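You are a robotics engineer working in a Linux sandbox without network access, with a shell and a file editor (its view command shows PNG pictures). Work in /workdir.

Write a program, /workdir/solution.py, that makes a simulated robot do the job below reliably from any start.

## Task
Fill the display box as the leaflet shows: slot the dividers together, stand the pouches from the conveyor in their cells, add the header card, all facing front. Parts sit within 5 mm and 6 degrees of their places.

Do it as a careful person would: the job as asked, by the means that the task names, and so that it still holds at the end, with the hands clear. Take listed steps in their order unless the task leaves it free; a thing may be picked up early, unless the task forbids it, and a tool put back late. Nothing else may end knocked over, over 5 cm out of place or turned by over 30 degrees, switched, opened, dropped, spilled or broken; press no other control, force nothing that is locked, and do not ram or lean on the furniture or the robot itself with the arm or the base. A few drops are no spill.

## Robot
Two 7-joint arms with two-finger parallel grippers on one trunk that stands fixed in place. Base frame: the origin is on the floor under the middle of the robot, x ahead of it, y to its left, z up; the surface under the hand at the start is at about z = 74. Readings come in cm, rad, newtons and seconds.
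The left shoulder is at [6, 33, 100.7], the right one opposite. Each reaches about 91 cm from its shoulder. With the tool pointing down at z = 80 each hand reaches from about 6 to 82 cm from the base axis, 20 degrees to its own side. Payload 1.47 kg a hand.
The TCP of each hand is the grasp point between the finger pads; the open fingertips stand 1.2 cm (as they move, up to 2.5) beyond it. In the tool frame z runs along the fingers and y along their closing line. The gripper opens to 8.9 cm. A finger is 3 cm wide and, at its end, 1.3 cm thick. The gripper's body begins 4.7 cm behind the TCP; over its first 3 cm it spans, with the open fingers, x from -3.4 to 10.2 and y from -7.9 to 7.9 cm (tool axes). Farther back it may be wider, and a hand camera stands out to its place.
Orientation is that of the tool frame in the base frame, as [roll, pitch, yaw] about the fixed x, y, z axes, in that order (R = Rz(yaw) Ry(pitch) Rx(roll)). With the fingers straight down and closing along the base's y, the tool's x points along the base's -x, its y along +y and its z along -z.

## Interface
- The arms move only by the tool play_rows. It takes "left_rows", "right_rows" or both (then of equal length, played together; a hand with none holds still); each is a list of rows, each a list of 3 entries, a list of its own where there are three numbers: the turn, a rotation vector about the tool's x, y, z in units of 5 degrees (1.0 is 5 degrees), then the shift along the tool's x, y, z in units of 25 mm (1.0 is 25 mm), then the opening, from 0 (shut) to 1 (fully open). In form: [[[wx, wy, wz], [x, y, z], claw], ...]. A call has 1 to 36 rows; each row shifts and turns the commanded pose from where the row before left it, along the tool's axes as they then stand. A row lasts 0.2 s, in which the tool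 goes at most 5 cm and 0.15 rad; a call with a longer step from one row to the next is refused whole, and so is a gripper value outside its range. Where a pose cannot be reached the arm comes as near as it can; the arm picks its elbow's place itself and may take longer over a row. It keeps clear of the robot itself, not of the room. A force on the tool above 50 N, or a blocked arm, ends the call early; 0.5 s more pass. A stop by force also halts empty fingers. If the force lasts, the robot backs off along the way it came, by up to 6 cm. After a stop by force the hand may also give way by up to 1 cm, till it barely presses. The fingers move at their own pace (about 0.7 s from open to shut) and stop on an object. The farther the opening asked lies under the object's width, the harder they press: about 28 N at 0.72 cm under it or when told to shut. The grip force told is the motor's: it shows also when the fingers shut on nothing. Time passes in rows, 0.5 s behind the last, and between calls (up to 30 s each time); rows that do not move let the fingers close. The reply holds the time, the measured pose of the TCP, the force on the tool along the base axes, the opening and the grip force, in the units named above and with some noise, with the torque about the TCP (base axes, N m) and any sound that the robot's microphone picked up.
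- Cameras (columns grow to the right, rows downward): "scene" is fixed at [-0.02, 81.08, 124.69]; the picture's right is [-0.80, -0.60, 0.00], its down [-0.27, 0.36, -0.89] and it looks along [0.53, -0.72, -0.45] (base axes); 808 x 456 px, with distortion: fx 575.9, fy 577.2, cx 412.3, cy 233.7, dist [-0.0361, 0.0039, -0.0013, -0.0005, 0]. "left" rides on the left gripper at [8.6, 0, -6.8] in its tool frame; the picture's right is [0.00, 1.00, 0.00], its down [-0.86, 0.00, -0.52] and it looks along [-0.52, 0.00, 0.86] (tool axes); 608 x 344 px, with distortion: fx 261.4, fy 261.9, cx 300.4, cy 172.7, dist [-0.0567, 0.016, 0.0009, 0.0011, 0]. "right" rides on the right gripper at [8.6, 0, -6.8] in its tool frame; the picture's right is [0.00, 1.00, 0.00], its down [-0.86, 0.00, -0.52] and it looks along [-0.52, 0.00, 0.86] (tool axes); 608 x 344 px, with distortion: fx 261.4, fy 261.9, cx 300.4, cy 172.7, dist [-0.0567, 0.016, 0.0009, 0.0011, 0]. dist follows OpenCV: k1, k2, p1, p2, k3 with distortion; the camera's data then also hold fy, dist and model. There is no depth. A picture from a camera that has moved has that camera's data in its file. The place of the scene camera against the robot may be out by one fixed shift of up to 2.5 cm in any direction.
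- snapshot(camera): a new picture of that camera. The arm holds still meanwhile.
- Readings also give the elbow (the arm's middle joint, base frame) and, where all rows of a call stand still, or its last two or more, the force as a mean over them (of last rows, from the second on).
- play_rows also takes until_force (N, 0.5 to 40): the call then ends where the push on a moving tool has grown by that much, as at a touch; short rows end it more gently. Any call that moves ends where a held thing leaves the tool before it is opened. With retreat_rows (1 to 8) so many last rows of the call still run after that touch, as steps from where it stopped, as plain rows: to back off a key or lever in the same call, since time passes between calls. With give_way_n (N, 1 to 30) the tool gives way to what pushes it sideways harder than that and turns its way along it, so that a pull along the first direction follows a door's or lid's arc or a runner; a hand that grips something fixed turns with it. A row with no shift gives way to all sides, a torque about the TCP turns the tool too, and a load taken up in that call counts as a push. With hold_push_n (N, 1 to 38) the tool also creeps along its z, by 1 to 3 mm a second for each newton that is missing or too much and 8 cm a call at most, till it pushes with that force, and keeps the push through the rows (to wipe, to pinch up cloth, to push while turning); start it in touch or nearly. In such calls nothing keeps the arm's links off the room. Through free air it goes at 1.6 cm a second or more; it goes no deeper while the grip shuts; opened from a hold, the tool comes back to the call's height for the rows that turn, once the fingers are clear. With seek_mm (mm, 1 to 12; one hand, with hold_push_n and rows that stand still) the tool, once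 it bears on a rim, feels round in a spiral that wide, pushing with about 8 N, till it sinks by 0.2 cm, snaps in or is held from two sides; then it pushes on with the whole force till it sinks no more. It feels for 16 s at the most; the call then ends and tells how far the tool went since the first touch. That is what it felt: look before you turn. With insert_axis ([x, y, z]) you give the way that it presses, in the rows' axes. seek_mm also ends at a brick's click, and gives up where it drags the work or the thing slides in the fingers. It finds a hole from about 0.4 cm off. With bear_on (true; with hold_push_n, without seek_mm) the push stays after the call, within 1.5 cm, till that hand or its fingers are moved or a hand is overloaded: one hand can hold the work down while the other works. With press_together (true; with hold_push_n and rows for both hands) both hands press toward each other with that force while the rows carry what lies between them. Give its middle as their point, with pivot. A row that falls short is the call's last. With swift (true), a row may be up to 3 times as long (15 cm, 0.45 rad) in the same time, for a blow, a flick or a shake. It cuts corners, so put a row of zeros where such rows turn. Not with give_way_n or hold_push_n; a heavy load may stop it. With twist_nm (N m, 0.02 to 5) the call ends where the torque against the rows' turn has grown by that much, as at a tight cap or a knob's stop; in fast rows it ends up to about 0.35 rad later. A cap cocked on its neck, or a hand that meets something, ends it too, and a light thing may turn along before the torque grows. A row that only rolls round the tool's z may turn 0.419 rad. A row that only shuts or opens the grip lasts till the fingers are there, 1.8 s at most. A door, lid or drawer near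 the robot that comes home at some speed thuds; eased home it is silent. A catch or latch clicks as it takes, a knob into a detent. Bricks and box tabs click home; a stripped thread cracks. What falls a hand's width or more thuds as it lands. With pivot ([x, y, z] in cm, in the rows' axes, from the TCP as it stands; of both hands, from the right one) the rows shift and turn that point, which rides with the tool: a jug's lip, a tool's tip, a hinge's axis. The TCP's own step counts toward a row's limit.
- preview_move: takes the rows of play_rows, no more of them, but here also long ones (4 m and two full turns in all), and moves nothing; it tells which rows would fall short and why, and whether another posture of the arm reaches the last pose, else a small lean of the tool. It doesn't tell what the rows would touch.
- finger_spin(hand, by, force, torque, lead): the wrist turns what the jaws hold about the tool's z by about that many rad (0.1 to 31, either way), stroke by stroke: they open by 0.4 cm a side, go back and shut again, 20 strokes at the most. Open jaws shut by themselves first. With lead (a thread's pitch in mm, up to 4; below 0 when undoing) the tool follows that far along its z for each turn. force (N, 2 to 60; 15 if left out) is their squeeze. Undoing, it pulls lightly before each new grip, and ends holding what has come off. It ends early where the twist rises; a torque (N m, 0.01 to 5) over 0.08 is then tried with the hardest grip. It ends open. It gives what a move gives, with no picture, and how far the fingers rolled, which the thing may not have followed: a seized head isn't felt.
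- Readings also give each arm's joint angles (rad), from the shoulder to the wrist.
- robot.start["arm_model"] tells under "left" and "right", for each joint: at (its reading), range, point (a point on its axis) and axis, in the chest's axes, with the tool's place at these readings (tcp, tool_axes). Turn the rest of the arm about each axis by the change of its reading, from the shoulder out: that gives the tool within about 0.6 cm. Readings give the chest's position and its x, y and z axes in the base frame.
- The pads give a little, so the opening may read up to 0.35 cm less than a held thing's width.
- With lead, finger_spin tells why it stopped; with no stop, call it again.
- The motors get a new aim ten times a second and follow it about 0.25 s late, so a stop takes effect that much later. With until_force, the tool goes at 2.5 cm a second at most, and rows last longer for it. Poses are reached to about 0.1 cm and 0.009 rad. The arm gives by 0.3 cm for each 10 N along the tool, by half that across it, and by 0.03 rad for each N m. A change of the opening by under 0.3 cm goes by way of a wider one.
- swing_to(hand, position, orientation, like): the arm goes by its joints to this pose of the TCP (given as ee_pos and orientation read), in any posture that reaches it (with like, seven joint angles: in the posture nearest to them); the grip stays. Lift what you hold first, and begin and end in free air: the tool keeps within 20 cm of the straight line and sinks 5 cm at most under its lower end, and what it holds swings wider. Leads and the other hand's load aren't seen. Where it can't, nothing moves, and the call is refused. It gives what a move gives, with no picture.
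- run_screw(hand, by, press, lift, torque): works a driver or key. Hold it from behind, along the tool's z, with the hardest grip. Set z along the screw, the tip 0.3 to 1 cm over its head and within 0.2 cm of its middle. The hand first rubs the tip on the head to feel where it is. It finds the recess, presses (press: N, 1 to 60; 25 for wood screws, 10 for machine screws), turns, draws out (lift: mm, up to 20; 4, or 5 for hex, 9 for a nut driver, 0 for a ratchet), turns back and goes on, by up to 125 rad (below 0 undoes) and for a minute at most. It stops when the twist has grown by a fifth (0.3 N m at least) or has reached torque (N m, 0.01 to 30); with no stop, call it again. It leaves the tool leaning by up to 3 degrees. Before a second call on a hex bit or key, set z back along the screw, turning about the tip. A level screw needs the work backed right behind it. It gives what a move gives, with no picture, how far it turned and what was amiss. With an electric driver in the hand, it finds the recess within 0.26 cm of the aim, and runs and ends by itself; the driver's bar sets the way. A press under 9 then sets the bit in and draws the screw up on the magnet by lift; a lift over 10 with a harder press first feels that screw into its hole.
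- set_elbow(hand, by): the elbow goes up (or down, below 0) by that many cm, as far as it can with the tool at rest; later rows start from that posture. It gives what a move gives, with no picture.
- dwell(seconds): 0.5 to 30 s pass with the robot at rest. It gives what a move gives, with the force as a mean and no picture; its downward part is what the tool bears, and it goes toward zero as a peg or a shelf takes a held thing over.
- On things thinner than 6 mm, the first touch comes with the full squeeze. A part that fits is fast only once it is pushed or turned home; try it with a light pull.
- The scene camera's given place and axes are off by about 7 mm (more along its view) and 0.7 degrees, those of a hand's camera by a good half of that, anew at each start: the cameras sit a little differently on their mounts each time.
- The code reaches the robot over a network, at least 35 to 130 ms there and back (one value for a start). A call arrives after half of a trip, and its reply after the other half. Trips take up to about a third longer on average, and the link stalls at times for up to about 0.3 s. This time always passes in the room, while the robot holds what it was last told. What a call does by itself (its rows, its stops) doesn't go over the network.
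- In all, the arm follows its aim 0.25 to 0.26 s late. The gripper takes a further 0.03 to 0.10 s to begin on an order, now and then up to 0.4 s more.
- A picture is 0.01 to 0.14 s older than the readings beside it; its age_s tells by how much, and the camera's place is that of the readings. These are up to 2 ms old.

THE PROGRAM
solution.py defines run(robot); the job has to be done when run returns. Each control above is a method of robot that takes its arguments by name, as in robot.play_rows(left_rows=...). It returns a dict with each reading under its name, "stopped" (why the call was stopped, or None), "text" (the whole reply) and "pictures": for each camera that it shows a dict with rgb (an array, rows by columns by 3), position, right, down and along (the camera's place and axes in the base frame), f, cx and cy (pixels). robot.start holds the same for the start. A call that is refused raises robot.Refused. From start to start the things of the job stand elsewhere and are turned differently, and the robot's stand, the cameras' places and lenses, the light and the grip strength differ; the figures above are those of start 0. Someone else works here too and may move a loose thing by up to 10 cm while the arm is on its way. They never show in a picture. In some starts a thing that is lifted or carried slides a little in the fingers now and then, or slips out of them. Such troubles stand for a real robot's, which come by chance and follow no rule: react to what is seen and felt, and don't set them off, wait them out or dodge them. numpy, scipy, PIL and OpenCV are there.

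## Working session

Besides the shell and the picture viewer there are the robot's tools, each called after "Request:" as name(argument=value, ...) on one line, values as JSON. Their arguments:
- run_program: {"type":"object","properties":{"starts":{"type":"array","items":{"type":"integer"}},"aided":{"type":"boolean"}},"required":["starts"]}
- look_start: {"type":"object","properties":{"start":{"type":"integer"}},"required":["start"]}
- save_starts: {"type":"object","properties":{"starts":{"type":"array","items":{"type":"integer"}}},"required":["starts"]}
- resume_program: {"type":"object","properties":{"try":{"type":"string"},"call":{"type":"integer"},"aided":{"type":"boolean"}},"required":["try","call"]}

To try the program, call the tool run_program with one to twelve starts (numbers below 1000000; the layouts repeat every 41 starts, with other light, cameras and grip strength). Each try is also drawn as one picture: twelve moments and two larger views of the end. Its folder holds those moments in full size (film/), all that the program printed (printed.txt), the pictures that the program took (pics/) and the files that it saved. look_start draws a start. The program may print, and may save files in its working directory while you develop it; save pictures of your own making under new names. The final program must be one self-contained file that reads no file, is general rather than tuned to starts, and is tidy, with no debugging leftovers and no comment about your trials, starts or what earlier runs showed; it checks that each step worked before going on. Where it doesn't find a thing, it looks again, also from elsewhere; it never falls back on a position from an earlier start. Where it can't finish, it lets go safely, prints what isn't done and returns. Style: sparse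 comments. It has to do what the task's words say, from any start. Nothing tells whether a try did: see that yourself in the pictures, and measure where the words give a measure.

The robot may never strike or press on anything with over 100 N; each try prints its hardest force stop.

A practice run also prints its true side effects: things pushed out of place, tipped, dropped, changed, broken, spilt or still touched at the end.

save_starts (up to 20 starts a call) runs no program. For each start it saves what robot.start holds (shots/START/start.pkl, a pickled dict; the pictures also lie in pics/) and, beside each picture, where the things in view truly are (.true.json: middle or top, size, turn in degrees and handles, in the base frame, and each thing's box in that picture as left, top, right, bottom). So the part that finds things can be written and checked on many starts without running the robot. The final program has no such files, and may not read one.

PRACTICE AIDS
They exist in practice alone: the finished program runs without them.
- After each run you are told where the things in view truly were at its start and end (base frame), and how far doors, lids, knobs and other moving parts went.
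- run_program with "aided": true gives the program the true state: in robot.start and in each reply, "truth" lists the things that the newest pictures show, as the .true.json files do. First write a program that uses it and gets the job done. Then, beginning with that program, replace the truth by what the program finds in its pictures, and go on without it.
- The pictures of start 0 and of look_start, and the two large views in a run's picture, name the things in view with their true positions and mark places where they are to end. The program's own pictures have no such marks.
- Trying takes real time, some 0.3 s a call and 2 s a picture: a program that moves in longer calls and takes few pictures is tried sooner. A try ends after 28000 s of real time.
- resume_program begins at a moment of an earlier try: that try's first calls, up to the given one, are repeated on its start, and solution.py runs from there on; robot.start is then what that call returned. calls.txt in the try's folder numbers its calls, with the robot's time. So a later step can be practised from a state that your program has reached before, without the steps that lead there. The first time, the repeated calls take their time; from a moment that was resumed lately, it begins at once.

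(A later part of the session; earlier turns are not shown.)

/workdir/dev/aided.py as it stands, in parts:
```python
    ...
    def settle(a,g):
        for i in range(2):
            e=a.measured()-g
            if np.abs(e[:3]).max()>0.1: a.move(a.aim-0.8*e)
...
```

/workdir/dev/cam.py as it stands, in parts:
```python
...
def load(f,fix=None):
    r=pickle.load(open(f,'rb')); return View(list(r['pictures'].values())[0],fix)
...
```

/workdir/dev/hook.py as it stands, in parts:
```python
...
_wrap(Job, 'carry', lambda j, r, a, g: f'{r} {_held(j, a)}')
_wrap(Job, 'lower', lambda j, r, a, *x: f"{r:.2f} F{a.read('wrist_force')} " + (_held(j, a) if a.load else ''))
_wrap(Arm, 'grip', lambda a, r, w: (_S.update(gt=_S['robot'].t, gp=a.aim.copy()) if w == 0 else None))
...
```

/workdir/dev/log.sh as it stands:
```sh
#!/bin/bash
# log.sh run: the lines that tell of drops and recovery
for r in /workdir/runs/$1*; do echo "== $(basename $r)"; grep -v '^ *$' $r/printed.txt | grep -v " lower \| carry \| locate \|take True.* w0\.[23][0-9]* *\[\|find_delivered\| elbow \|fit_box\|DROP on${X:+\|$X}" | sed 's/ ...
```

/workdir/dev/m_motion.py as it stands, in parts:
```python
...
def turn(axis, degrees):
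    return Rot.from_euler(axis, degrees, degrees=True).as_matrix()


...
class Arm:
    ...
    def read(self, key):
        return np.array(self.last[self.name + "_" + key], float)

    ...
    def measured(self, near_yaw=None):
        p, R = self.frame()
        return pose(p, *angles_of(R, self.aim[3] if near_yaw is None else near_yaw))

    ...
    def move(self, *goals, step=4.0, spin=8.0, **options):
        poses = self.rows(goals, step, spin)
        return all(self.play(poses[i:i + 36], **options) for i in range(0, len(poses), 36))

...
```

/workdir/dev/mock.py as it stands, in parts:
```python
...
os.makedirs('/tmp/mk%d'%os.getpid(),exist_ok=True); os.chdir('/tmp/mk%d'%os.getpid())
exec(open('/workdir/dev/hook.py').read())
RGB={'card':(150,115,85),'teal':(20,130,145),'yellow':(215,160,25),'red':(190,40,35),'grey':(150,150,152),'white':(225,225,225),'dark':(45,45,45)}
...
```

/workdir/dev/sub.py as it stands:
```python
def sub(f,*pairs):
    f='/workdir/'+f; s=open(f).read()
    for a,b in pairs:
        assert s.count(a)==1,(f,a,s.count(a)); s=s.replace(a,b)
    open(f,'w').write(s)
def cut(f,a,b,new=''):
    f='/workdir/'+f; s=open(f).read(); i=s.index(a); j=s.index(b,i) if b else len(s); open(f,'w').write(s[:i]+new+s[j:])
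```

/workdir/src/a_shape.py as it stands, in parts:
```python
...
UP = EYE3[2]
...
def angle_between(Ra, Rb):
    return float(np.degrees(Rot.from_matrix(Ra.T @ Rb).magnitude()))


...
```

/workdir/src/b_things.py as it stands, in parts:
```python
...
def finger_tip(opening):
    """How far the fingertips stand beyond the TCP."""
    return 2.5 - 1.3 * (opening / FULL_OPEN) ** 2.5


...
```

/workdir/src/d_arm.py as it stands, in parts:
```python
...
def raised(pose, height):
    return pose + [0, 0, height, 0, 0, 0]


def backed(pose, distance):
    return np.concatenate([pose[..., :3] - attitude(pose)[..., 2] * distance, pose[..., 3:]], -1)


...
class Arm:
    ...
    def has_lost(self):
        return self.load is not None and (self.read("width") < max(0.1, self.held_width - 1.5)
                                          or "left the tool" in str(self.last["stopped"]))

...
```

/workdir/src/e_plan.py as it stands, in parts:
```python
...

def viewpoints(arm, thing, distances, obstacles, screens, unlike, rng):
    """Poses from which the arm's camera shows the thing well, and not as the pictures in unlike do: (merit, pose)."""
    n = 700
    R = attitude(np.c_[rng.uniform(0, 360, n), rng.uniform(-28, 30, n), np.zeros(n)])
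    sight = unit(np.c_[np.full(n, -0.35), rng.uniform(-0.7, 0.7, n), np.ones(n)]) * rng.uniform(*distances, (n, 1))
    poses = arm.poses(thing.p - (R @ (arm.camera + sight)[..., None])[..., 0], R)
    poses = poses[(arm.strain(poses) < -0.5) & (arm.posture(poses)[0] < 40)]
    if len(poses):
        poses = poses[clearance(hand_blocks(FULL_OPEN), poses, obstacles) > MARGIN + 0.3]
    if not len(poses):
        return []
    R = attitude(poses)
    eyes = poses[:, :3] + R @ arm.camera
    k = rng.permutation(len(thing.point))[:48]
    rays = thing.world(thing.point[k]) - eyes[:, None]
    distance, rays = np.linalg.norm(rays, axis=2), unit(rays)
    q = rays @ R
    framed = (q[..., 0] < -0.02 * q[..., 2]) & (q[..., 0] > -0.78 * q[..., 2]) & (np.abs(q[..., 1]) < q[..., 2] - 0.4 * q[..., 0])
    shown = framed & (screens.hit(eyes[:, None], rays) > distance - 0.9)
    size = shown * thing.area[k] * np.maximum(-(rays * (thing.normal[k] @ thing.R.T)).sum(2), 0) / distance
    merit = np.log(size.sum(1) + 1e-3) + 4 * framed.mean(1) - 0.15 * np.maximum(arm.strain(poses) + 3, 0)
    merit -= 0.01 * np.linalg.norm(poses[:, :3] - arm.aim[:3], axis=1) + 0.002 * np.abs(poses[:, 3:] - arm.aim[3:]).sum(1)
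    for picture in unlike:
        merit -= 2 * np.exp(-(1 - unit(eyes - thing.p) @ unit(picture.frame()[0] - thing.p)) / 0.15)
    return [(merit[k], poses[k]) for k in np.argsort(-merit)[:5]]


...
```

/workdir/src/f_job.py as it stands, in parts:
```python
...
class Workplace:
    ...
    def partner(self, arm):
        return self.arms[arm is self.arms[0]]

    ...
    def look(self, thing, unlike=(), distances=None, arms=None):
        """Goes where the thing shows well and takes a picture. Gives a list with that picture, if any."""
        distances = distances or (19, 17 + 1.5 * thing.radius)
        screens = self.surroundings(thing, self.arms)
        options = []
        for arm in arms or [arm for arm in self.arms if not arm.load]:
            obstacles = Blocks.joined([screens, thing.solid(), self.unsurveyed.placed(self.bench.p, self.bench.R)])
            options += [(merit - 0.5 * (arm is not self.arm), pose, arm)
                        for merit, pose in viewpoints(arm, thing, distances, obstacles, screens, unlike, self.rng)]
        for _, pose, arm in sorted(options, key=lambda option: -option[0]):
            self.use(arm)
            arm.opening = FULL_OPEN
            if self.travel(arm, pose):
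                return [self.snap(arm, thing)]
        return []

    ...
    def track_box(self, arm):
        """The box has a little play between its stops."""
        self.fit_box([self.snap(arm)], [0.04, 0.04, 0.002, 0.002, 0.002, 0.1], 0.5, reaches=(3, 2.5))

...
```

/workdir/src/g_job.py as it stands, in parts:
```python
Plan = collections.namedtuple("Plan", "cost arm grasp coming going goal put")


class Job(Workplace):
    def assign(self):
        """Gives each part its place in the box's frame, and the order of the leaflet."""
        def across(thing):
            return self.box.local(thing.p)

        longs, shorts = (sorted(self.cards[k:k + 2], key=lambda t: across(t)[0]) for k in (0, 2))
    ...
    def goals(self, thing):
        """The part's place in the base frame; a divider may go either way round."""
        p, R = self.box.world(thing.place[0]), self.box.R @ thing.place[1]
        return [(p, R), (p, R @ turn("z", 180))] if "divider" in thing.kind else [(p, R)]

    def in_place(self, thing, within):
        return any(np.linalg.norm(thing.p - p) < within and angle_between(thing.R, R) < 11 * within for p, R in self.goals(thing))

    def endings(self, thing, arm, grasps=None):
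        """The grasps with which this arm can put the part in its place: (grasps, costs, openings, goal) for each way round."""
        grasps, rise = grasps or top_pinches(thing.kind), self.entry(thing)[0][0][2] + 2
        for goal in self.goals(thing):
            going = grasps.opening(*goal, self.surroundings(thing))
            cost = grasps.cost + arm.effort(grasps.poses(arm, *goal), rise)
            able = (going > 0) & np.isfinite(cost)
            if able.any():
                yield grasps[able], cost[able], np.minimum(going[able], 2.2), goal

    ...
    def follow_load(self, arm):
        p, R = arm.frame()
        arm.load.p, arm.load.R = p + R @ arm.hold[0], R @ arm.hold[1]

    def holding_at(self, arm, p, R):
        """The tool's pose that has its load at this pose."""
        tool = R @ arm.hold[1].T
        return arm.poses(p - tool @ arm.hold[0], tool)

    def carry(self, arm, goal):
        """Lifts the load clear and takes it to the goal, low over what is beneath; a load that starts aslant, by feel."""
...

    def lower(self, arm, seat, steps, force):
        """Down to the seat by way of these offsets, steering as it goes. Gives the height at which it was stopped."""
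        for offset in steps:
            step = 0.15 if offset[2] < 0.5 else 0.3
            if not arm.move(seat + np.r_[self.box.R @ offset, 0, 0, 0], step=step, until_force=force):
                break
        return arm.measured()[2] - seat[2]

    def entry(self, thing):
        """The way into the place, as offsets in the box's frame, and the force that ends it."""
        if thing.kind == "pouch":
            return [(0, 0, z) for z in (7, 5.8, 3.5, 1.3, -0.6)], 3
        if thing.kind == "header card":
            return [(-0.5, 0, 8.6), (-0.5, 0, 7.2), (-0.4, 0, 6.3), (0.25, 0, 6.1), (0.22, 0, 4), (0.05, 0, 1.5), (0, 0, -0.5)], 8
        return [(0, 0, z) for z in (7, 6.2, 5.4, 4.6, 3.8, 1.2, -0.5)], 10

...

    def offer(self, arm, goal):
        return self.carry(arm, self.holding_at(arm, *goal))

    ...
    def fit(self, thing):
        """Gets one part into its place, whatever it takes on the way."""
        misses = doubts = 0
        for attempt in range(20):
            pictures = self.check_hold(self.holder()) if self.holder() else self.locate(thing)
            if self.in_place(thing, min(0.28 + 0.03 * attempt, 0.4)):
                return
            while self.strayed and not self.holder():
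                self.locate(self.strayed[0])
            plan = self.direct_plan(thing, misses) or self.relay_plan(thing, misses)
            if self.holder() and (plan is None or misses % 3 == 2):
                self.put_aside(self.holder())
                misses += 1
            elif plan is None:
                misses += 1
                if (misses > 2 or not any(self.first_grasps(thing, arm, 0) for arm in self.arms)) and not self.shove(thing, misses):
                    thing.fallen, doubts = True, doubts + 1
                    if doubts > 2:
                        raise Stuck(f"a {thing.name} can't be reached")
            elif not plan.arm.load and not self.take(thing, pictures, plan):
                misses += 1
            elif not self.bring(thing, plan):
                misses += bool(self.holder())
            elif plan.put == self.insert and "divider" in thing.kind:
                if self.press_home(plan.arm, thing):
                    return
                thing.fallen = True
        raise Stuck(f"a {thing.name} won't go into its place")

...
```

Request:
run_program(starts=[1049,2102], aided=true)

```text
start 1049: the program ran to its end; ended at 934 s after 457 calls; force stops 0; side effects: none; picture: runs/040_start1049/film.png
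truly, at the start (base frame, cm): long divider strip middle [31.5, 30.5, 77.5], turned -90.0 degrees; short divider strip middle [34.0, -27.0, 77.6], turned -90.0 degrees; long divider strip middle [37.0, 30.5, 77.5], turned -90.0 degrees; short divider strip middle [40.0, -27.0, 77.6], turned -90.0 degrees; header card middle [42.9, 30.5, 83.8], turned -90.0 degrees; mini pouch middle [56.0, 39.3, 85.5], turned -62.0 degrees; mini pouch middle [54.3, 29.2, 85.5], turned -66.0 degrees; mini pouch middle [51.7, 18.5, 85.5], turned -22.0 degrees; mini pouch middle [54.0, 8.6, 85.5], turned -94.0 degrees; mini pouch middle [51.8, -0.9, 85.5], turned -142.0 degrees; mini pouch middle [54.8, -9.6, 85.5], turned -98.0 degrees; mini pouch middle [54.7, -24.7, 85.5], turned -175.0 degrees; mini pouch middle [55.2, -33.5, 85.5], turned 137.0 degrees; mini pouch middle [58.8, -44.5, 85.5], turned 143.0 degrees; display box middle [37.4, 0.0, 77.7], turned -90.0 degrees; display leaflet middle [77.4, -5.0, 96.3], turned -90.0 degrees
truly, at the end (base frame, cm): long divider strip middle [39.6, -0.3, 77.1], turned -90.0 degrees; short divider strip middle [37.3, 3.7, 77.1], turned 180.0 degrees; long divider strip middle [34.9, -0.3, 77.1], turned -90.0 degrees; short divider strip middle [37.3, -4.2, 77.1], turned -180.0 degrees; header card middle [44.7, -0.1, 83.4], turned -90.0 degrees; mini pouch middle [41.8, -0.1, 79.9], turned -90.0 degrees; mini pouch middle [41.8, 7.9, 79.9], turned -90.0 degrees; mini pouch middle [41.9, -8.1, 79.9], turned -90.0 degrees; mini pouch middle [37.2, -8.0, 79.9], turned -90.0 degrees; mini pouch middle [37.2, 7.8, 79.9], turned -90.0 degrees; mini pouch middle [37.2, -0.1, 79.9], turned -90.0 degrees; mini pouch middle [32.5, 7.8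, 79.9], turned -90.0 degrees; mini pouch middle [32.4, -0.3, 79.9], turned -90.0 degrees; mini pouch middle [32.5, -8.2, 79.9], turned -90.0 degrees

start 2102: the program ran to its end; ended at 1084 s after 538 calls; force stops 0; side effects: none; picture: runs/040_start2102/film.png
truly, at the start (base frame, cm): long divider strip middle [46.5, 30.5, 77.5], turned -90.0 degrees; short divider strip middle [49.0, -27.0, 77.6], turned -90.0 degrees; long divider strip middle [52.0, 30.5, 77.5], turned -90.0 degrees; short divider strip middle [55.0, -27.0, 77.6], turned -90.0 degrees; header card middle [57.9, 30.5, 83.8], turned -90.0 degrees; mini pouch middle [70.2, 38.9, 85.5], turned -98.0 degrees; mini pouch middle [69.2, 29.7, 85.5], turned -86.0 degrees; mini pouch middle [70.6, 16.5, 85.5], turned -85.0 degrees; mini pouch middle [67.4, 7.6, 85.5], turned -139.0 degrees; mini pouch middle [69.7, -1.1, 85.5], turned -91.0 degrees; mini pouch middle [70.0, -11.5, 85.5], turned -97.0 degrees; mini pouch middle [69.5, -22.2, 85.5], turned -85.0 degrees; mini pouch middle [69.5, -35.4, 85.5], turned -82.0 degrees; mini pouch middle [71.7, -44.7, 85.5], turned -67.0 degrees; display box middle [52.4, 0.0, 77.7], turned -90.0 degrees
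truly, at the end (base frame, cm): long divider strip middle [54.4, 0.1, 77.1], turned -90.0 degrees; short divider strip middle [52.1, 4.0, 77.1], turned 0.0 degrees; long divider strip middle [49.7, 0.1, 77.1], turned -90.0 degrees; short divider strip middle [52.1, -3.9, 77.1], turned -180.0 degrees; header card middle [59.7, -0.1, 83.4], turned -90.0 degrees; mini pouch middle [57.0, 0.0, 79.9], turned -90.0 degrees; mini pouch middle [56.8, 7.9, 79.9], turned -90.0 degrees; mini pouch middle [56.9, -7.8, 79.9], turned -90.0 degrees; mini pouch middle [52.3, -7.9, 79.9], turned -90.0 degrees; mini pouch middle [52.1, 8.0, 79.9], turned -89.0 degrees; mini pouch middle [52.2, 0.0, 79.9], turned -90.0 degrees; mini pouch middle [47.5, 7.8, 79.9], turned -90.0 degrees; mini pouch middle [47.5, 0.1, 79.9], turned -90.0 degrees; mini pouch middle [47.5, -7.9, 79.9], turned -90.0 degrees
```

```bash
cd /workdir; N=30 dev/log.sh 040 | grep -v "take True\|recheck"; grep -h "fit_box" runs/040_start1049/printed.txt | cut -c1-200 | head -8
```

```text
== 040_start1049
p29 relay_plan None
p29 put_aside [-3.45 -26.97 11.79]
p35 search 112 [-3.2 -26.9 3.3] t2 | 11 [4.3 -26.3 1.5] t45 TRUE ['[-3.2 -26.9 3.6] y-90 T0']
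p37 search 298 [-3.3 -26.9 3.5] t1 | 131 [-3.3 -30.3 3.7] t5 TRUE ['[-3.2 -26.9 3.6] y-90 T0']
p37 pin_down True short [-3.3 -27. 3.5] y-90 t0 ERR [-0.03 -0.1 -0.05] dy0 T0
p40 BOX MOVED [0.2 -0.1 0.3 0. 0.5]
p41 BOX MOVED [-0.1 0. -0.3 0. -0.5]
The display box is filled.
p109 END cpu 220
== 040_start2102
p97 play right FAIL None want [48.61 8.19 96.74 346.68 -8.52 0. ] off [-1.73 -3.02 5.04 -35.32 -6.27 -0.37] spare 10.0 roll 65/79 bend 86/77
p97 play right FAIL None want [48.61 8.19 96.74 346.68 -8.52 0. ] off [-1.73 -3.02 5.04 -35.32 -6.27 -0.37] spare 10.0 roll 65/79 bend 86/77
p97 play right FAIL None want [48.61 8.19 96.74 346.68 -8.52 0. ] off [-1.73 -3.02 5.04 -35.32 -6.27 -0.37] spare 10.0 roll 65/79 bend 86/77
p97 travel NO right [46.88 5.17 101.78 311.36 -14.78 -0.37] -> [48.61 8.19 96.74 346.68 -8.52 -0. ]
p97 look NO box
p97 play right FAIL None want [47.45 12.44 91.7 340.38 -24.06 0. ] off [-0.57 -7.27 10.08 -29.01 9.27 -0.37] spare 10.0 roll 65/79 bend 86/77
p97 play right FAIL None want [47.45 12.44 91.7 340.38 -24.06 0. ] off [-0.57 -7.27 10.08 -29.01 9.27 -0.37] spare 10.0 roll 65/79 bend 86/77
p97 play right FAIL None want [47.45 12.44 91.7 340.38 -24.06 0. ] off [-0.57 -7.27 10.08 -29.01 9.27 -0.37] spare 10.0 roll 65/79 bend 86/77
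p97 travel NO right [46.88 5.17 101.78 311.36 -14.78 -0.37] -> [47.45 12.44 91.7 340.38 -24.06 -0. ]
p97 play right FAIL None want [44.93 17.96 97.76 328.46 -25.89 0. ] off [1.95 -12.79 4.02 -17.1 11.11 -0.37] spare 10.0 roll 65/79 bend 86/77
p97 play right FAIL None want [44.93 17.96 97.76 328.46 -25.89 0. ] off [1.95 -12.79 4.02 -17.1 11.11 -0.37] spare 10.0 roll 65/79 bend 86/77
p97 play right FAIL None want [44.93 17.96 97.76 328.46 -25.89 0. ] off [1.95 -12.79 4.02 -17.1 11.11 -0.37] spare 10.0 roll 65/79 bend 86/77
p97 travel NO right [46.88 5.17 101.78 311.36 -14.78 -0.37] -> [44.93 17.96 97.76 328.46 -25.89 0. ]
p97 play right FAIL None want [46.17 16.97 96.39 346.47 -18.27 0. ] off [0.71 -11.8 5.38 -35.1 3.49 -0.37] spare 10.0 roll 65/79 bend 86/77
p97 play right FAIL None want [46.17 16.97 96.39 346.47 -18.27 0. ] off [0.71 -11.8 5.39 -35.1 3.49 -0.37] spare 10.0 roll 65/79 bend 86/77
p97 play right FAIL None want [46.17 16.97 96.39 346.47 -18.27 0. ] off [0.71 -11.8 5.38 -35.1 3.49 -0.37] spare 10.0 roll 65/79 bend 86/77
p97 travel NO right [46.88 5.17 101.77 311.36 -14.78 -0.37] -> [46.17 16.97 96.39 346.47 -18.27 -0. ]
p97 play right FAIL None want [44.17 9.72 94.6 298.57 -25.9 0. ] off [2.71 -4.55 7.18 12.79 11.11 -0.37] spare 10.0 roll 65/79 bend 86/77
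p97 play right FAIL None want [44.17 9.72 94.6 298.57 -25.9 0. ] off [2.71 -4.55 7.18 12.79 11.11 -0.37] spare 10.0 roll 65/79 bend 86/77
p97 play right FAIL None want [44.17 9.72 94.6 298.57 -25.9 0. ] off [2.71 -4.55 7.18 12.79 11.11 -0.37] spare 10.0 roll 65/79 bend 86/77
p97 travel NO right [46.88 5.17 101.78 311.36 -14.78 -0.37] -> [44.17 9.72 94.6 298.57 -25.9 -0. ]
p97 play right FAIL None want [48.01 13.85 99.15 327.43 -16.64 0. ] off [-1.13 -8.68 2.63 -16.07 1.86 -0.37] spare 10.0 roll 65/79 bend 86/77
p97 play right FAIL None want [48.01 13.85 99.15 327.43 -16.64 0. ] off [-1.13 -8.68 2.63 -16.07 1.86 -0.37] spare 10.0 roll 65/79 bend 86/77
p97 play right FAIL None want [48.01 13.85 99.15 327.43 -16.64 0. ] off [-1.13 -8.68 2.63 -16.07 1.86 -0.37] spare 10.0 roll 65/79 bend 86/77
p97 travel NO right [46.88 5.17 101.78 311.36 -14.78 -0.37] -> [48.01 13.85 99.15 327.43 -16.64 0. ]
p97 look NO box
p99 check_hold header card at [10. -26.4 21.9] y-87 t63 ERR [0.03 -0. -0.09] dy0 T64
The display box is filled.
p111 END cpu 169
   0.0 c0 p0 fit_box 0.74 box at [36.82 -0.13 74.  ] y-90 t0 ERR [-0.18 -0.13  0.  ] dy-0 T0 yaw -0.05 [0.1s]
  21.2 c12 p5 fit_box 0.89 box at [37.1  -0.02 74.  ] y-90 t0 ERR [ 0.1  -0.02  0.  ] dy-0 T0 yaw -0.15 [0. 0. 0. 0. 0. 0.] [-0.07  0.44 -0.29  0.33 -0.15 -0.07] doubt [0.01 0.03 0.   0.   0.   0.1 ] 
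  46.4 c30 p13 fit_box 0.86 box at [37.03 -0.04 74.  ] y-90 t0 ERR [ 0.03 -0.04  0.  ] dy0 T0 yaw 0.05 [-0.05  0.    0.43 -0.08  0.17  0.  ] [-0.14  0.41 -0.15  0.2   0.04 -0.19] doubt [0.01 0.02 0.  
 269.2 c134 p33 fit_box 0.94 box at [37.18 -0.2  74.  ] y-90 t0 ERR [ 0.08 -0.1   0.  ] dy0 T0 yaw 0.08 [0.2s]
 899.4 c441 p107 fit_box 0.20 box at [37.23 -0.19 74.  ] y-90 t0 ERR [ 0.13 -0.09  0.  ] dy-0 T0 yaw -0.00 [0.0s]
```

```bash
cd /workdir; grep -v '^ *$' runs/040_start1049/printed.txt | grep " p2[0-9] \| p3[89] \| p4[0-3] " | cut -c1-190 | sed 's/  */ /g'; echo; grep -v '^ *$' runs/040_start2102/printed.txt | grep " p9[3-9] \| p10[0-9] " | grep -v "play right FAIL\|travel NO" | cut -c1-190| sed 's/  */ /g'; grep -m3 "play right FAIL" runs/040_start2102/printed.txt | cut -c1-200
```

```text
 126.5 c56 p20 lower 0.04 F[0.6 0.6 1.1] long divider at [2.4 0. 3.1] y-90 t0 ERR [0.03 0.01 0.04] dy0 T0 w0.28 [0.0s]
 134.7 c62 p20 lower -0.04 F[-0.2 -0.3 2. ] [0.0s]
 147.3 c67 p22 locate long divider at [-0.1 30.5 3.6] y-90 t0 ERR [-0. -0.01 0.05] dy0 T0 doubt [0.01 0.04 0.4 0.09] [1.5s]
 155.6 c69 p22 elbow {'hand': 'left', 'by': 30} [0.86, 31.88, 129.8]
 165.3 c74 p23 take True left [90. -0. -0.] long divider at [-0.1 30.5 3.6] y-90 t0 ERR [-0.11 -0.01 -0.05] dy0 T1 w0.31 [0.8s]
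 171.4 c76 p23 carry True long divider at [-2.5 -0. 10.1] y-90 t0 ERR [-0.02 -0.06 0.01] dy0 T1 w0.31 [0.1s]
 182.4 c84 p24 lower 0.02 F[-0.8 0.7 0.6] long divider at [-2.3 0.1 3.1] y-90 t0 ERR [-0.04 -0.06 0.02] dy-0 T0 w0.31 [0.0s]
 190.6 c90 p24 lower -0.02 F[-0.3 0. 0.9] [0.0s]
 199.8 c95 p26 locate short divider at [ -3.2 -27.1 3.5] y-90 t0 ERR [ 0.03 -0.11 -0.05] dy-0 T0 doubt [0.02 0.01 0.51 0.2 ] [1.5s]
 208.5 c99 p27 take True left [90. 0. -0.] short divider at [ -3.2 -27.1 3.5] y-90 t0 ERR [ 0.03 -0.11 -0.05] dy0 T0 w0.27 [0.7s]
 214.7 c101 p27 carry True short divider at [-0.1 4.1 10.2] y-180 t0 ERR [-0.09 0.01 -0. ] dy0 T0 w0.27 [0.0s]
 222.8 c108 p28 lower 2.07 F[-2. 0.2 -0.1] short divider at [-0. 4. 5.2] y-180 t1 ERR [-0.1 -0.04 -0.03] dy0 T0 w0.27 [0.0s]
 234.5 c117 p29 lower 1.96 F[-0.5 0.6 0. ] short divider at [-0.1 4. 5.1] y180 t0 ERR [-0.13 0.04 -0.04] dy-0 T0 w0.27 [0.0s]
 236.9 c118 p29 relay_plan None [0.5s]
 243.1 c120 p29 carry True short divider at [ -3.1 -26.9 6.8] y-90 t1 ERR [-0.02 -0.08 -0.03] dy-0 T1 w0.27 [0.0s]
 249.9 c126 p29 put_aside [ -3.45 -26.97 11.79] [0.1s]
 339.8 c146 p38 take True left [90. -0. -0.] short divider at [ -3.3 -27. 3.5] y-90 t0 ERR [-0.04 -0.1 -0.06] dy-0 T0 w0.26 [0.7s]
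 345.7 c148 p38 carry True short divider at [ 0.1 4. 10. ] y-180 t0 ERR [-0.06 -0.04 -0.07] dy0 T0 w0.26 [0.0s]
 353.0 c154 p39 lower 1.95 F[-1.1 0. 0.6] short divider at [-0. 3.9 5.1] y-180 t0 ERR [-0.11 0.01 -0.05] dy0 T0 w0.26 [0.0s]
 364.2 c163 p40 lower 2.04 F[-0.4 0.6 0.8] short divider at [-0. 3.8 5.1] y-180 t0 ERR [-0.12 0.04 -0.06] dy0 T0 w0.26 [0.0s]
 371.0 c168 p40 BOX MOVED [ 0.2 -0.1 0.3 0. 0.5]
 373.2 c169 p40 lower 2.06 F[-3.2 -0.7 0.8] short divider at [-0. 3.9 5.2] y-180 t0 ERR [-0.1 -0.04 -0.04] dy0 T0 w0.26 [0.0s]
 386.4 c177 p40 lower 0.01 F[-0.6 0.4 1.4] short divider at [-0.2 4. 3.1] y-180 t0 ERR [-0.1 -0.01 -0.09] dy0 T0 w0.26 [0.0s]
 394.4 c183 p40 lower -0.03 F[ 0.1 -0.6 1.2] [0.0s]
 404.3 c187 p41 BOX MOVED [-0.1 0. -0.3 0. -0.5]
 404.3 c188 p42 locate short divider at [ 2.7 -26.9 3.5] y-90 t0 ERR [ 0. -0.12 -0.05] dy0 T0 doubt [0.02 0.02 0.48 0.18] [1.5s]
 412.1 c192 p43 take True left [90. 5. -0.] short divider at [ 2.7 -26.9 3.5] y-90 t0 ERR [ 0.02 -0.11 -0.05] dy0 T0 w0.27 [0.6s]
 418.6 c194 p43 carry True short divider at [-0. -3.9 10.1] y-180 t0 ERR [-0.09 -0.02 0.02] dy-1 T0 w0.27 [0.3s]

 763.1 c364 p93 locate header card at [ 6. 30.4 9.8] y-90 t4 ERR [ 0.14 -0.12 -0.01] dy-0 T4 doubt [0.02 0.03 0.15 0.09] [1.5s]
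 773.3 c368 p94 take True left [270. -5. 4.] header card at [ 6. 30.4 9.8] y-90 t4 ERR [ 0.04 -0.12 -0.01] dy-0 T4 w0.32 [0.7s]
 780.6 c370 p94 carry True header card at [ 6.9 -0.1 17.9] y-90 t0 ERR [-0. -0.12 0.03] dy0 T0 w0.28 [0.3s]
 780.6 c371 p95 fit_box 0.23 box at [52.15 -0.04 74. ] y-90 t0 ERR [ 0.05 -0.04 -0. ] dy-0 T0 yaw -0.00 [0.0s]
 787.1 c375 p95 lower 5.24 F[-2.4 -0.2 0. ] header card at [ 7.6 0. 14.6] y-90 t1 ERR [ 0.07 -0.2 -0.01] dy0 T2 w0.33 [0.0s]
 789.1 c377 p96 fit_box 0.23 box at [52.15 -0.04 74. ] y-90 t0 ERR [ 0.05 -0.04 -0. ] dy-0 T0 yaw -0.00 [0.0s]
 797.0 c383 p96 lower 5.11 F[-1. 0.5 0.3] header card at [ 7.6 -0.1 14.5] y-90 t0 ERR [ 0.1 -0.31 -0.04] dy0 T2 w0.29 [0.0s]
 799.0 c384 p96 relay_plan ((12.2), 'left', 0.32, 0, ([ 10., -27., 22.])) [0.6s]
 823.8 c388 p96 carry True header card at [ 10. -26.7 22.2] y-89 t65 ERR [-0.01 -0.28 0.12] dy-2 T64 w0.29 [3.8s]
 847.8 c396 p97 unwind right [-0.67 -0.34 0.01 2. 0. 1.48 -0.13] [0.0s]
 865.9 c399 p97 unwind right [-0.68 -0.33 0.02 2. 0.01 1.48 -0.14] [0.0s]
 881.1 c407 p97 elbow {'hand': 'right', 'by': 30} [23.46, -25.63, 123.8]
 882.8 c409 p97 elbow {'hand': 'right', 'by': 30} [23.46, -25.63, 123.8]
 884.6 c411 p97 elbow {'hand': 'right', 'by': 30} [23.46, -25.63, 123.8]
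 886.3 c413 p97 elbow {'hand': 'right', 'by': 30} [23.46, -25.63, 123.8]
 888.0 c415 p97 elbow {'hand': 'right', 'by': 30} [23.46, -25.63, 123.8]
 889.6 c417 p97 elbow {'hand': 'right', 'by': 30} [23.46, -25.63, 123.8]
 891.4 c419 p97 elbow {'hand': 'right', 'by': 30} [23.46, -25.63, 123.8]
 893.1 c421 p97 elbow {'hand': 'right', 'by': 30} [23.46, -25.63, 123.8]
 893.9 c422 p97 look NO box [3.6s]
 894.9 c423 p97 elbow {'hand': 'right', 'by': 30} [23.46, -25.63, 123.8]
 896.6 c425 p97 elbow {'hand': 'right', 'by': 30} [23.46, -25.63, 123.8]
 898.4 c427 p97 elbow {'hand': 'right', 'by': 30} [23.46, -25.63, 123.8]
 900.0 c429 p97 elbow {'hand': 'right', 'by': 30} [23.46, -25.63, 123.8]
 901.8 c431 p97 elbow {'hand': 'right', 'by': 30} [23.46, -25.63, 123.8]
 903.5 c433 p97 elbow {'hand': 'right', 'by': 30} [23.46, -25.63, 123.8]
 905.1 c435 p97 elbow {'hand': 'right', 'by': 30} [23.46, -25.63, 123.8]
 907.7 c437 p97 elbow {'hand': 'right', 'by': 30} [21.68, -27.28, 125.46]
 909.4 c439 p97 elbow {'hand': 'right', 'by': 30} [21.68, -27.28, 125.46]
 911.1 c441 p97 elbow {'hand': 'right', 'by': 30} [21.68, -27.28, 125.46]
 912.9 c443 p97 elbow {'hand': 'right', 'by': 30} [21.68, -27.28, 125.46]
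 914.6 c445 p97 elbow {'hand': 'right', 'by': 30} [21.68, -27.28, 125.46]
 916.3 c447 p97 elbow {'hand': 'right', 'by': 30} [21.68, -27.28, 125.46]
 918.0 c449 p97 elbow {'hand': 'right', 'by': 30} [21.68, -27.28, 125.46]
 919.8 c451 p97 elbow {'hand': 'right', 'by': 30} [21.68, -27.28, 125.46]
 920.6 c452 p97 look NO box [0.5s]
 921.7 c453 p97 elbow {'hand': 'right', 'by': 30} [21.68, -27.28, 125.46]
 923.4 c455 p97 elbow {'hand': 'right', 'by': 30} [21.68, -27.28, 125.46]
 925.1 c457 p97 elbow {'hand': 'right', 'by': 30} [21.68, -27.28, 125.46]
 926.8 c459 p97 elbow {'hand': 'right', 'by': 30} [21.68, -27.28, 125.46]
 928.5 c461 p97 elbow {'hand': 'right', 'by': 30} [21.68, -27.28, 125.46]
 930.3 c463 p97 elbow {'hand': 'right', 'by': 30} [21.68, -27.28, 125.46]
 932.0 c465 p97 elbow {'hand': 'right', 'by': 30} [21.68, -27.28, 125.46]
 933.8 c467 p97 elbow {'hand': 'right', 'by': 30} [21.68, -27.28, 125.46]
 935.5 c469 p97 elbow {'hand': 'right', 'by': 30} [21.68, -27.28, 125.46]
 937.2 c471 p97 elbow {'hand': 'right', 'by': 30} [21.68, -27.28, 125.46]
 938.9 c473 p97 elbow {'hand': 'right', 'by': 30} [21.68, -27.28, 125.46]
 940.6 c475 p97 elbow {'hand': 'right', 'by': 30} [21.68, -27.28, 125.46]
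 942.3 c477 p97 elbow {'hand': 'right', 'by': 30} [21.68, -27.28, 125.46]
 944.0 c479 p97 elbow {'hand': 'right', 'by': 30} [21.68, -27.28, 125.46]
 945.7 c481 p97 elbow {'hand': 'right', 'by': 30} [21.68, -27.28, 125.46]
 946.5 c482 p97 look NO box [0.6s]
 947.7 c483 p97 elbow {'hand': 'right', 'by': 30} [21.68, -27.28, 125.46]
 955.5 c488 p99 check_hold header card at [ 10. -26.4 21.9] y-87 t63 ERR [ 0.03 -0. -0.09] dy0 T64 [0.9s]
 994.6 c492 p99 carry True header card at [ 7. 0. 18.] y-90 t0 ERR [ 0.04 0.08 -0.1 ] dy0 T0 w0.29 [1.0s]
 994.6 c493 p100 fit_box 0.23 box at [52.25 -0.02 74. ] y-90 t0 ERR [ 0.15 -0.02 -0. ] dy-0 T0 yaw -0.10 [0.0s]
1007.5 c499 p100 lower -0.03 F[-0.6 0.3 0.1] header card at [7.5 0. 9.3] y-90 t0 ERR [ 0.01 -0. -0.08] dy0 T0 w0.29 [0.1s]
1019.6 c506 p102 locate header card at [7. 0.1 9.3] y-90 t2 ERR [-0.12 0.02 -0.05] dy-0 T2 doubt [0.03 0.02 0.25 0.07] [1.6s]
1029.9 c510 p103 take True right [270. 10. -2.] header card at [7. 0.1 9.3] y-90 t2 ERR [-0.12 0.02 -0.05] dy-0 T2 w0.28 [0.4s]
1033.9 c512 p103 carry True header card at [ 7. -0. 17.8] y-90 t0 ERR [ 0.03 0.03 -0.06] dy-0 T1 w0.28 [0.0s]
1047.1 c520 p104 lower -0.01 F[-1.1 -0.3 0.2] header card at [ 7.5 -0. 9.3] y-90 t0 ERR [ 0.01 0.04 -0.06] dy-0 T0 w0.29 [0.1s]
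1051.0 c523 p104 elbow {'hand': 'right', 'by': 30} [25.15, -30.27, 123.14]
1059.0 c527 p106 locate header card at [ 7.7 -0.2 9.4] y-90 t1 ERR [ 0.19 -0.13 -0.05] dy-0 T0 doubt [0.05 0.02 0.37 0.09] [1.6s]
 831.4 c389 p96 play right FAIL None want [ 46.09  12.86 101.89 207.21   6.06   0.  ] off [-0.01 -1.99  1.36 -0.1   0.07  0.09] spare 8.9 roll -32/-22 bend 74/72 [0.0s]
 832.2 c390 p96 play right FAIL None want [ 46.09  12.86 101.89 207.21   6.06   0.  ] off [-0.03 -1.98  1.36 -0.1  -0.05  0.09] spare 8.9 roll -32/-22 bend 74/72 [0.0s]
 833.0 c391 p96 play right FAIL None want [ 46.09  12.86 101.89 207.21   6.06   0.  ] off [-0.02 -1.98  1.36 -0.1  -0.05  0.09] spare 8.9 roll -32/-22 bend 74/72 [0.0s]
```

```bash
cd /workdir; cp -r src old/src_040; python3 - <<'E'
exec(open('/workdir/dev/sub.py').read())
cut('src/g_job.py','    def lower(self, arm, seat, steps, force):','    def offer(self, arm, goal):','''    def lower(self, arm, poses, force):
        """Down by way of these poses, steering as it goes. Gives the height at which it ended."""
        for k, pose in enumerate(poses, 1):
            if not arm.move(pose, step=0.15 if k == len(poses) else 0.3, until_force=force):
                break
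        return arm.measured()[2]

    def way_in(self, arm, p, R):
        """The tool's poses that lead its load into the place at this pose."""
        corner, poses = arm.load.half * [0, 1, -1], []
        for *offset, roll in ENTRIES[arm.load.kind][0]:
            rolled = R @ turn("x", -roll)
            poses.append(self.holding_at(arm, p + self.box.R @ offset + (R - rolled) @ corner, rolled))
        return poses

    def insert(self, arm, goal):
        """Takes the load to its place and lowers it in; where it catches on the way in, tries a little to the side."""
        thing = arm.load
        way = min(range(len(self.goals(thing))), key=lambda k: angle_between(self.goals(thing)[k][1], goal[1]))
        if not self.carry(arm, self.way_in(arm, *goal)[0]):
            return False
        for attempt, nudge in enumerate([(0, 0), (0, 0), (0, 0.15), (0, -0.15), (0.15, 0), (-0.15, 0), (0, 0.3), (0, -0.3)]):
            if attempt < 2:
                self.follow_load(arm)
                self.track_box(arm)
            p, R = self.goals(thing)[way]
            hover, *poses = self.way_in(arm, p + R @ [*nudge, 0], R)
            arm.settle(hover)
            height = self.lower(arm, poses, ENTRIES[thing.kind][1]) - self.holding_at(arm, p, R)[2]
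            if arm.has_lost() or height < 1.5:
                return not arm.has_lost()
            arm.move(np.r_[arm.aim[:2], hover[2], arm.aim[3:]], hover, step=1)
            in_slots = thing.kind == "short divider" and height < 2.4
            if attempt and not thing.caught and not in_slots:
                break
        thing.caught = True
        return False

    def press_home(self, arm, thing):
        """Presses on a divider's top edge with shut fingers; true if the edge is as low as it should be."""
        touch = np.r_[self.goals(thing)[0][0] + (thing.half[2] + finger_tip(0)) * UP, arm.aim[3], 0, 0]
        arm.opening = 0
        over = raised(arm.aim, max(0, touch[2] + 1.6 - arm.aim[2]))
        arm.move(over, np.r_[touch[:2], over[2], touch[3:]])
        height = self.lower(arm, [raised(touch, z) for z in (1.6, 0.6, -0.8)], 8) - touch[2]
        arm.move(raised(touch, max(height, 0) + 3), step=1.5)
        return abs(height) < 0.3

''')
sub('src/g_job.py',('''Plan = collections.namedtuple("Plan", "cost arm grasp coming going goal put")
''','''Plan = collections.namedtuple("Plan", "cost arm grasp coming going goal put")
# The way into each place as (x, y, z, roll) of the part's lower left corner, and the force that ends it.
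# The header feels for the back wall, then with that corner for the side wall.
ENTRIES = {
    "pouch": ([(0, 0, z, 0) for z in (7, 5.8, 3.5, 1.3, -0.6)], 3),
    "header card": ([(-0.5, -0.45, 8.4, 2), (-0.5, -0.45, 7, 2), (-0.4, -0.45, 6, 2), (0.25, -0.45, 5.9, 2), (0.25, -0.45, 5.1, 2),
                     (0.25, 0.35, 5.1, 2), (0.22, 0.33, 4.7, 0.5), (0.2, 0.2, 3.6, 0), (0.05, 0, 1.5, 0), (0, 0, -0.5, 0)], 8),
    **dict.fromkeys(("long divider", "short divider"), ([(0, 0, z, 0) for z in (7, 6.2, 5.4, 4.6, 3.8, 1.2, -0.5)], 10))}
'''),('self.entry(thing)[0][0][2] + 2','ENTRIES[thing.kind][0][0][2] + 2'),
('''            if self.in_place(thing, min(0.28 + 0.03 * attempt, 0.4)):''','''            if self.in_place(thing, 0.42 if thing.kind == "header card" else min(0.28 + 0.03 * attempt, 0.4)):'''))
sub('src/e_plan.py',('def viewpoints(arm, thing,','def viewpoints(arm, partner, thing,'),
('''    for picture in unlike:
        merit -= 2''','''    wrists = backed(poses, arm.hand_length)[:, 1] - backed(partner.aim, partner.hand_length)[1]
    merit -= 0.2 * np.maximum(12 - arm.side * wrists, 0) * bool(partner.load)
    for picture in unlike:
        merit -= 2'''))
sub('src/f_job.py',('viewpoints(arm, thing,','viewpoints(arm, self.partner(arm), thing,'))
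sub('dev/hook.py',('''f"{r:.2f} F{a.read('wrist_force')} "''','''f"{r - x[0][-1][2] - .55:.2f} F{a.read('wrist_force')} "'''))
E
grep -n "entry\|lower" dev/inject.py dev/stage.py | cut -c1-160; rm -f /tmp/st_*; timeout 550 python3 dev/t20.py 031_start11 43 031_start14 55 031_start13 119 031_start12 69 2>&1 | cut -c1-200
```

```text
031_start11 teal pouch [ 9.96 27.32  2.47] y-2 t88 False normal [ 0.7   0.02 -0.72] room -0.80
None
  grasps [0, 0]
031_start14 teal pouch [10.39 11.66  3.82] y-15 t75 False normal [ 0.68  0.18 -0.71] room -0.98
None
  grasps [0, 0]
031_start13 teal pouch [  4.47 -17.8    1.13] y-102 t97 True normal [-0.13  0.01 -0.99] room -0.59
None
  grasps [0, 0]
   shove [ 7.8 -1.7  0. ] 0 1.7 0
   shove [ 5.9 -1.3  0. ] 0 1.7 0
   shove [ 3.9 -0.8  0. ] 0 1.7 0
   shove [ 2.  -0.4  0. ] 0 1.7 0
   shove [-3.9  0.8 -0. ] 0 inf 0
   shove [-2.   0.4 -0. ] 0 inf 0
031_start12 teal pouch [ 4.08  5.56 11.78] y-89 t38 True normal [0.79 0.03 0.61] room -2.30
('insert', np.float64(2.5), 'right', 0.3, array([272.,  -1., -38.]), array([ 42.,  13.,  86., 270.,   0.,  -0.]), array([0.  , 0.  , 6.45]))
  grasps [47, 43]
```

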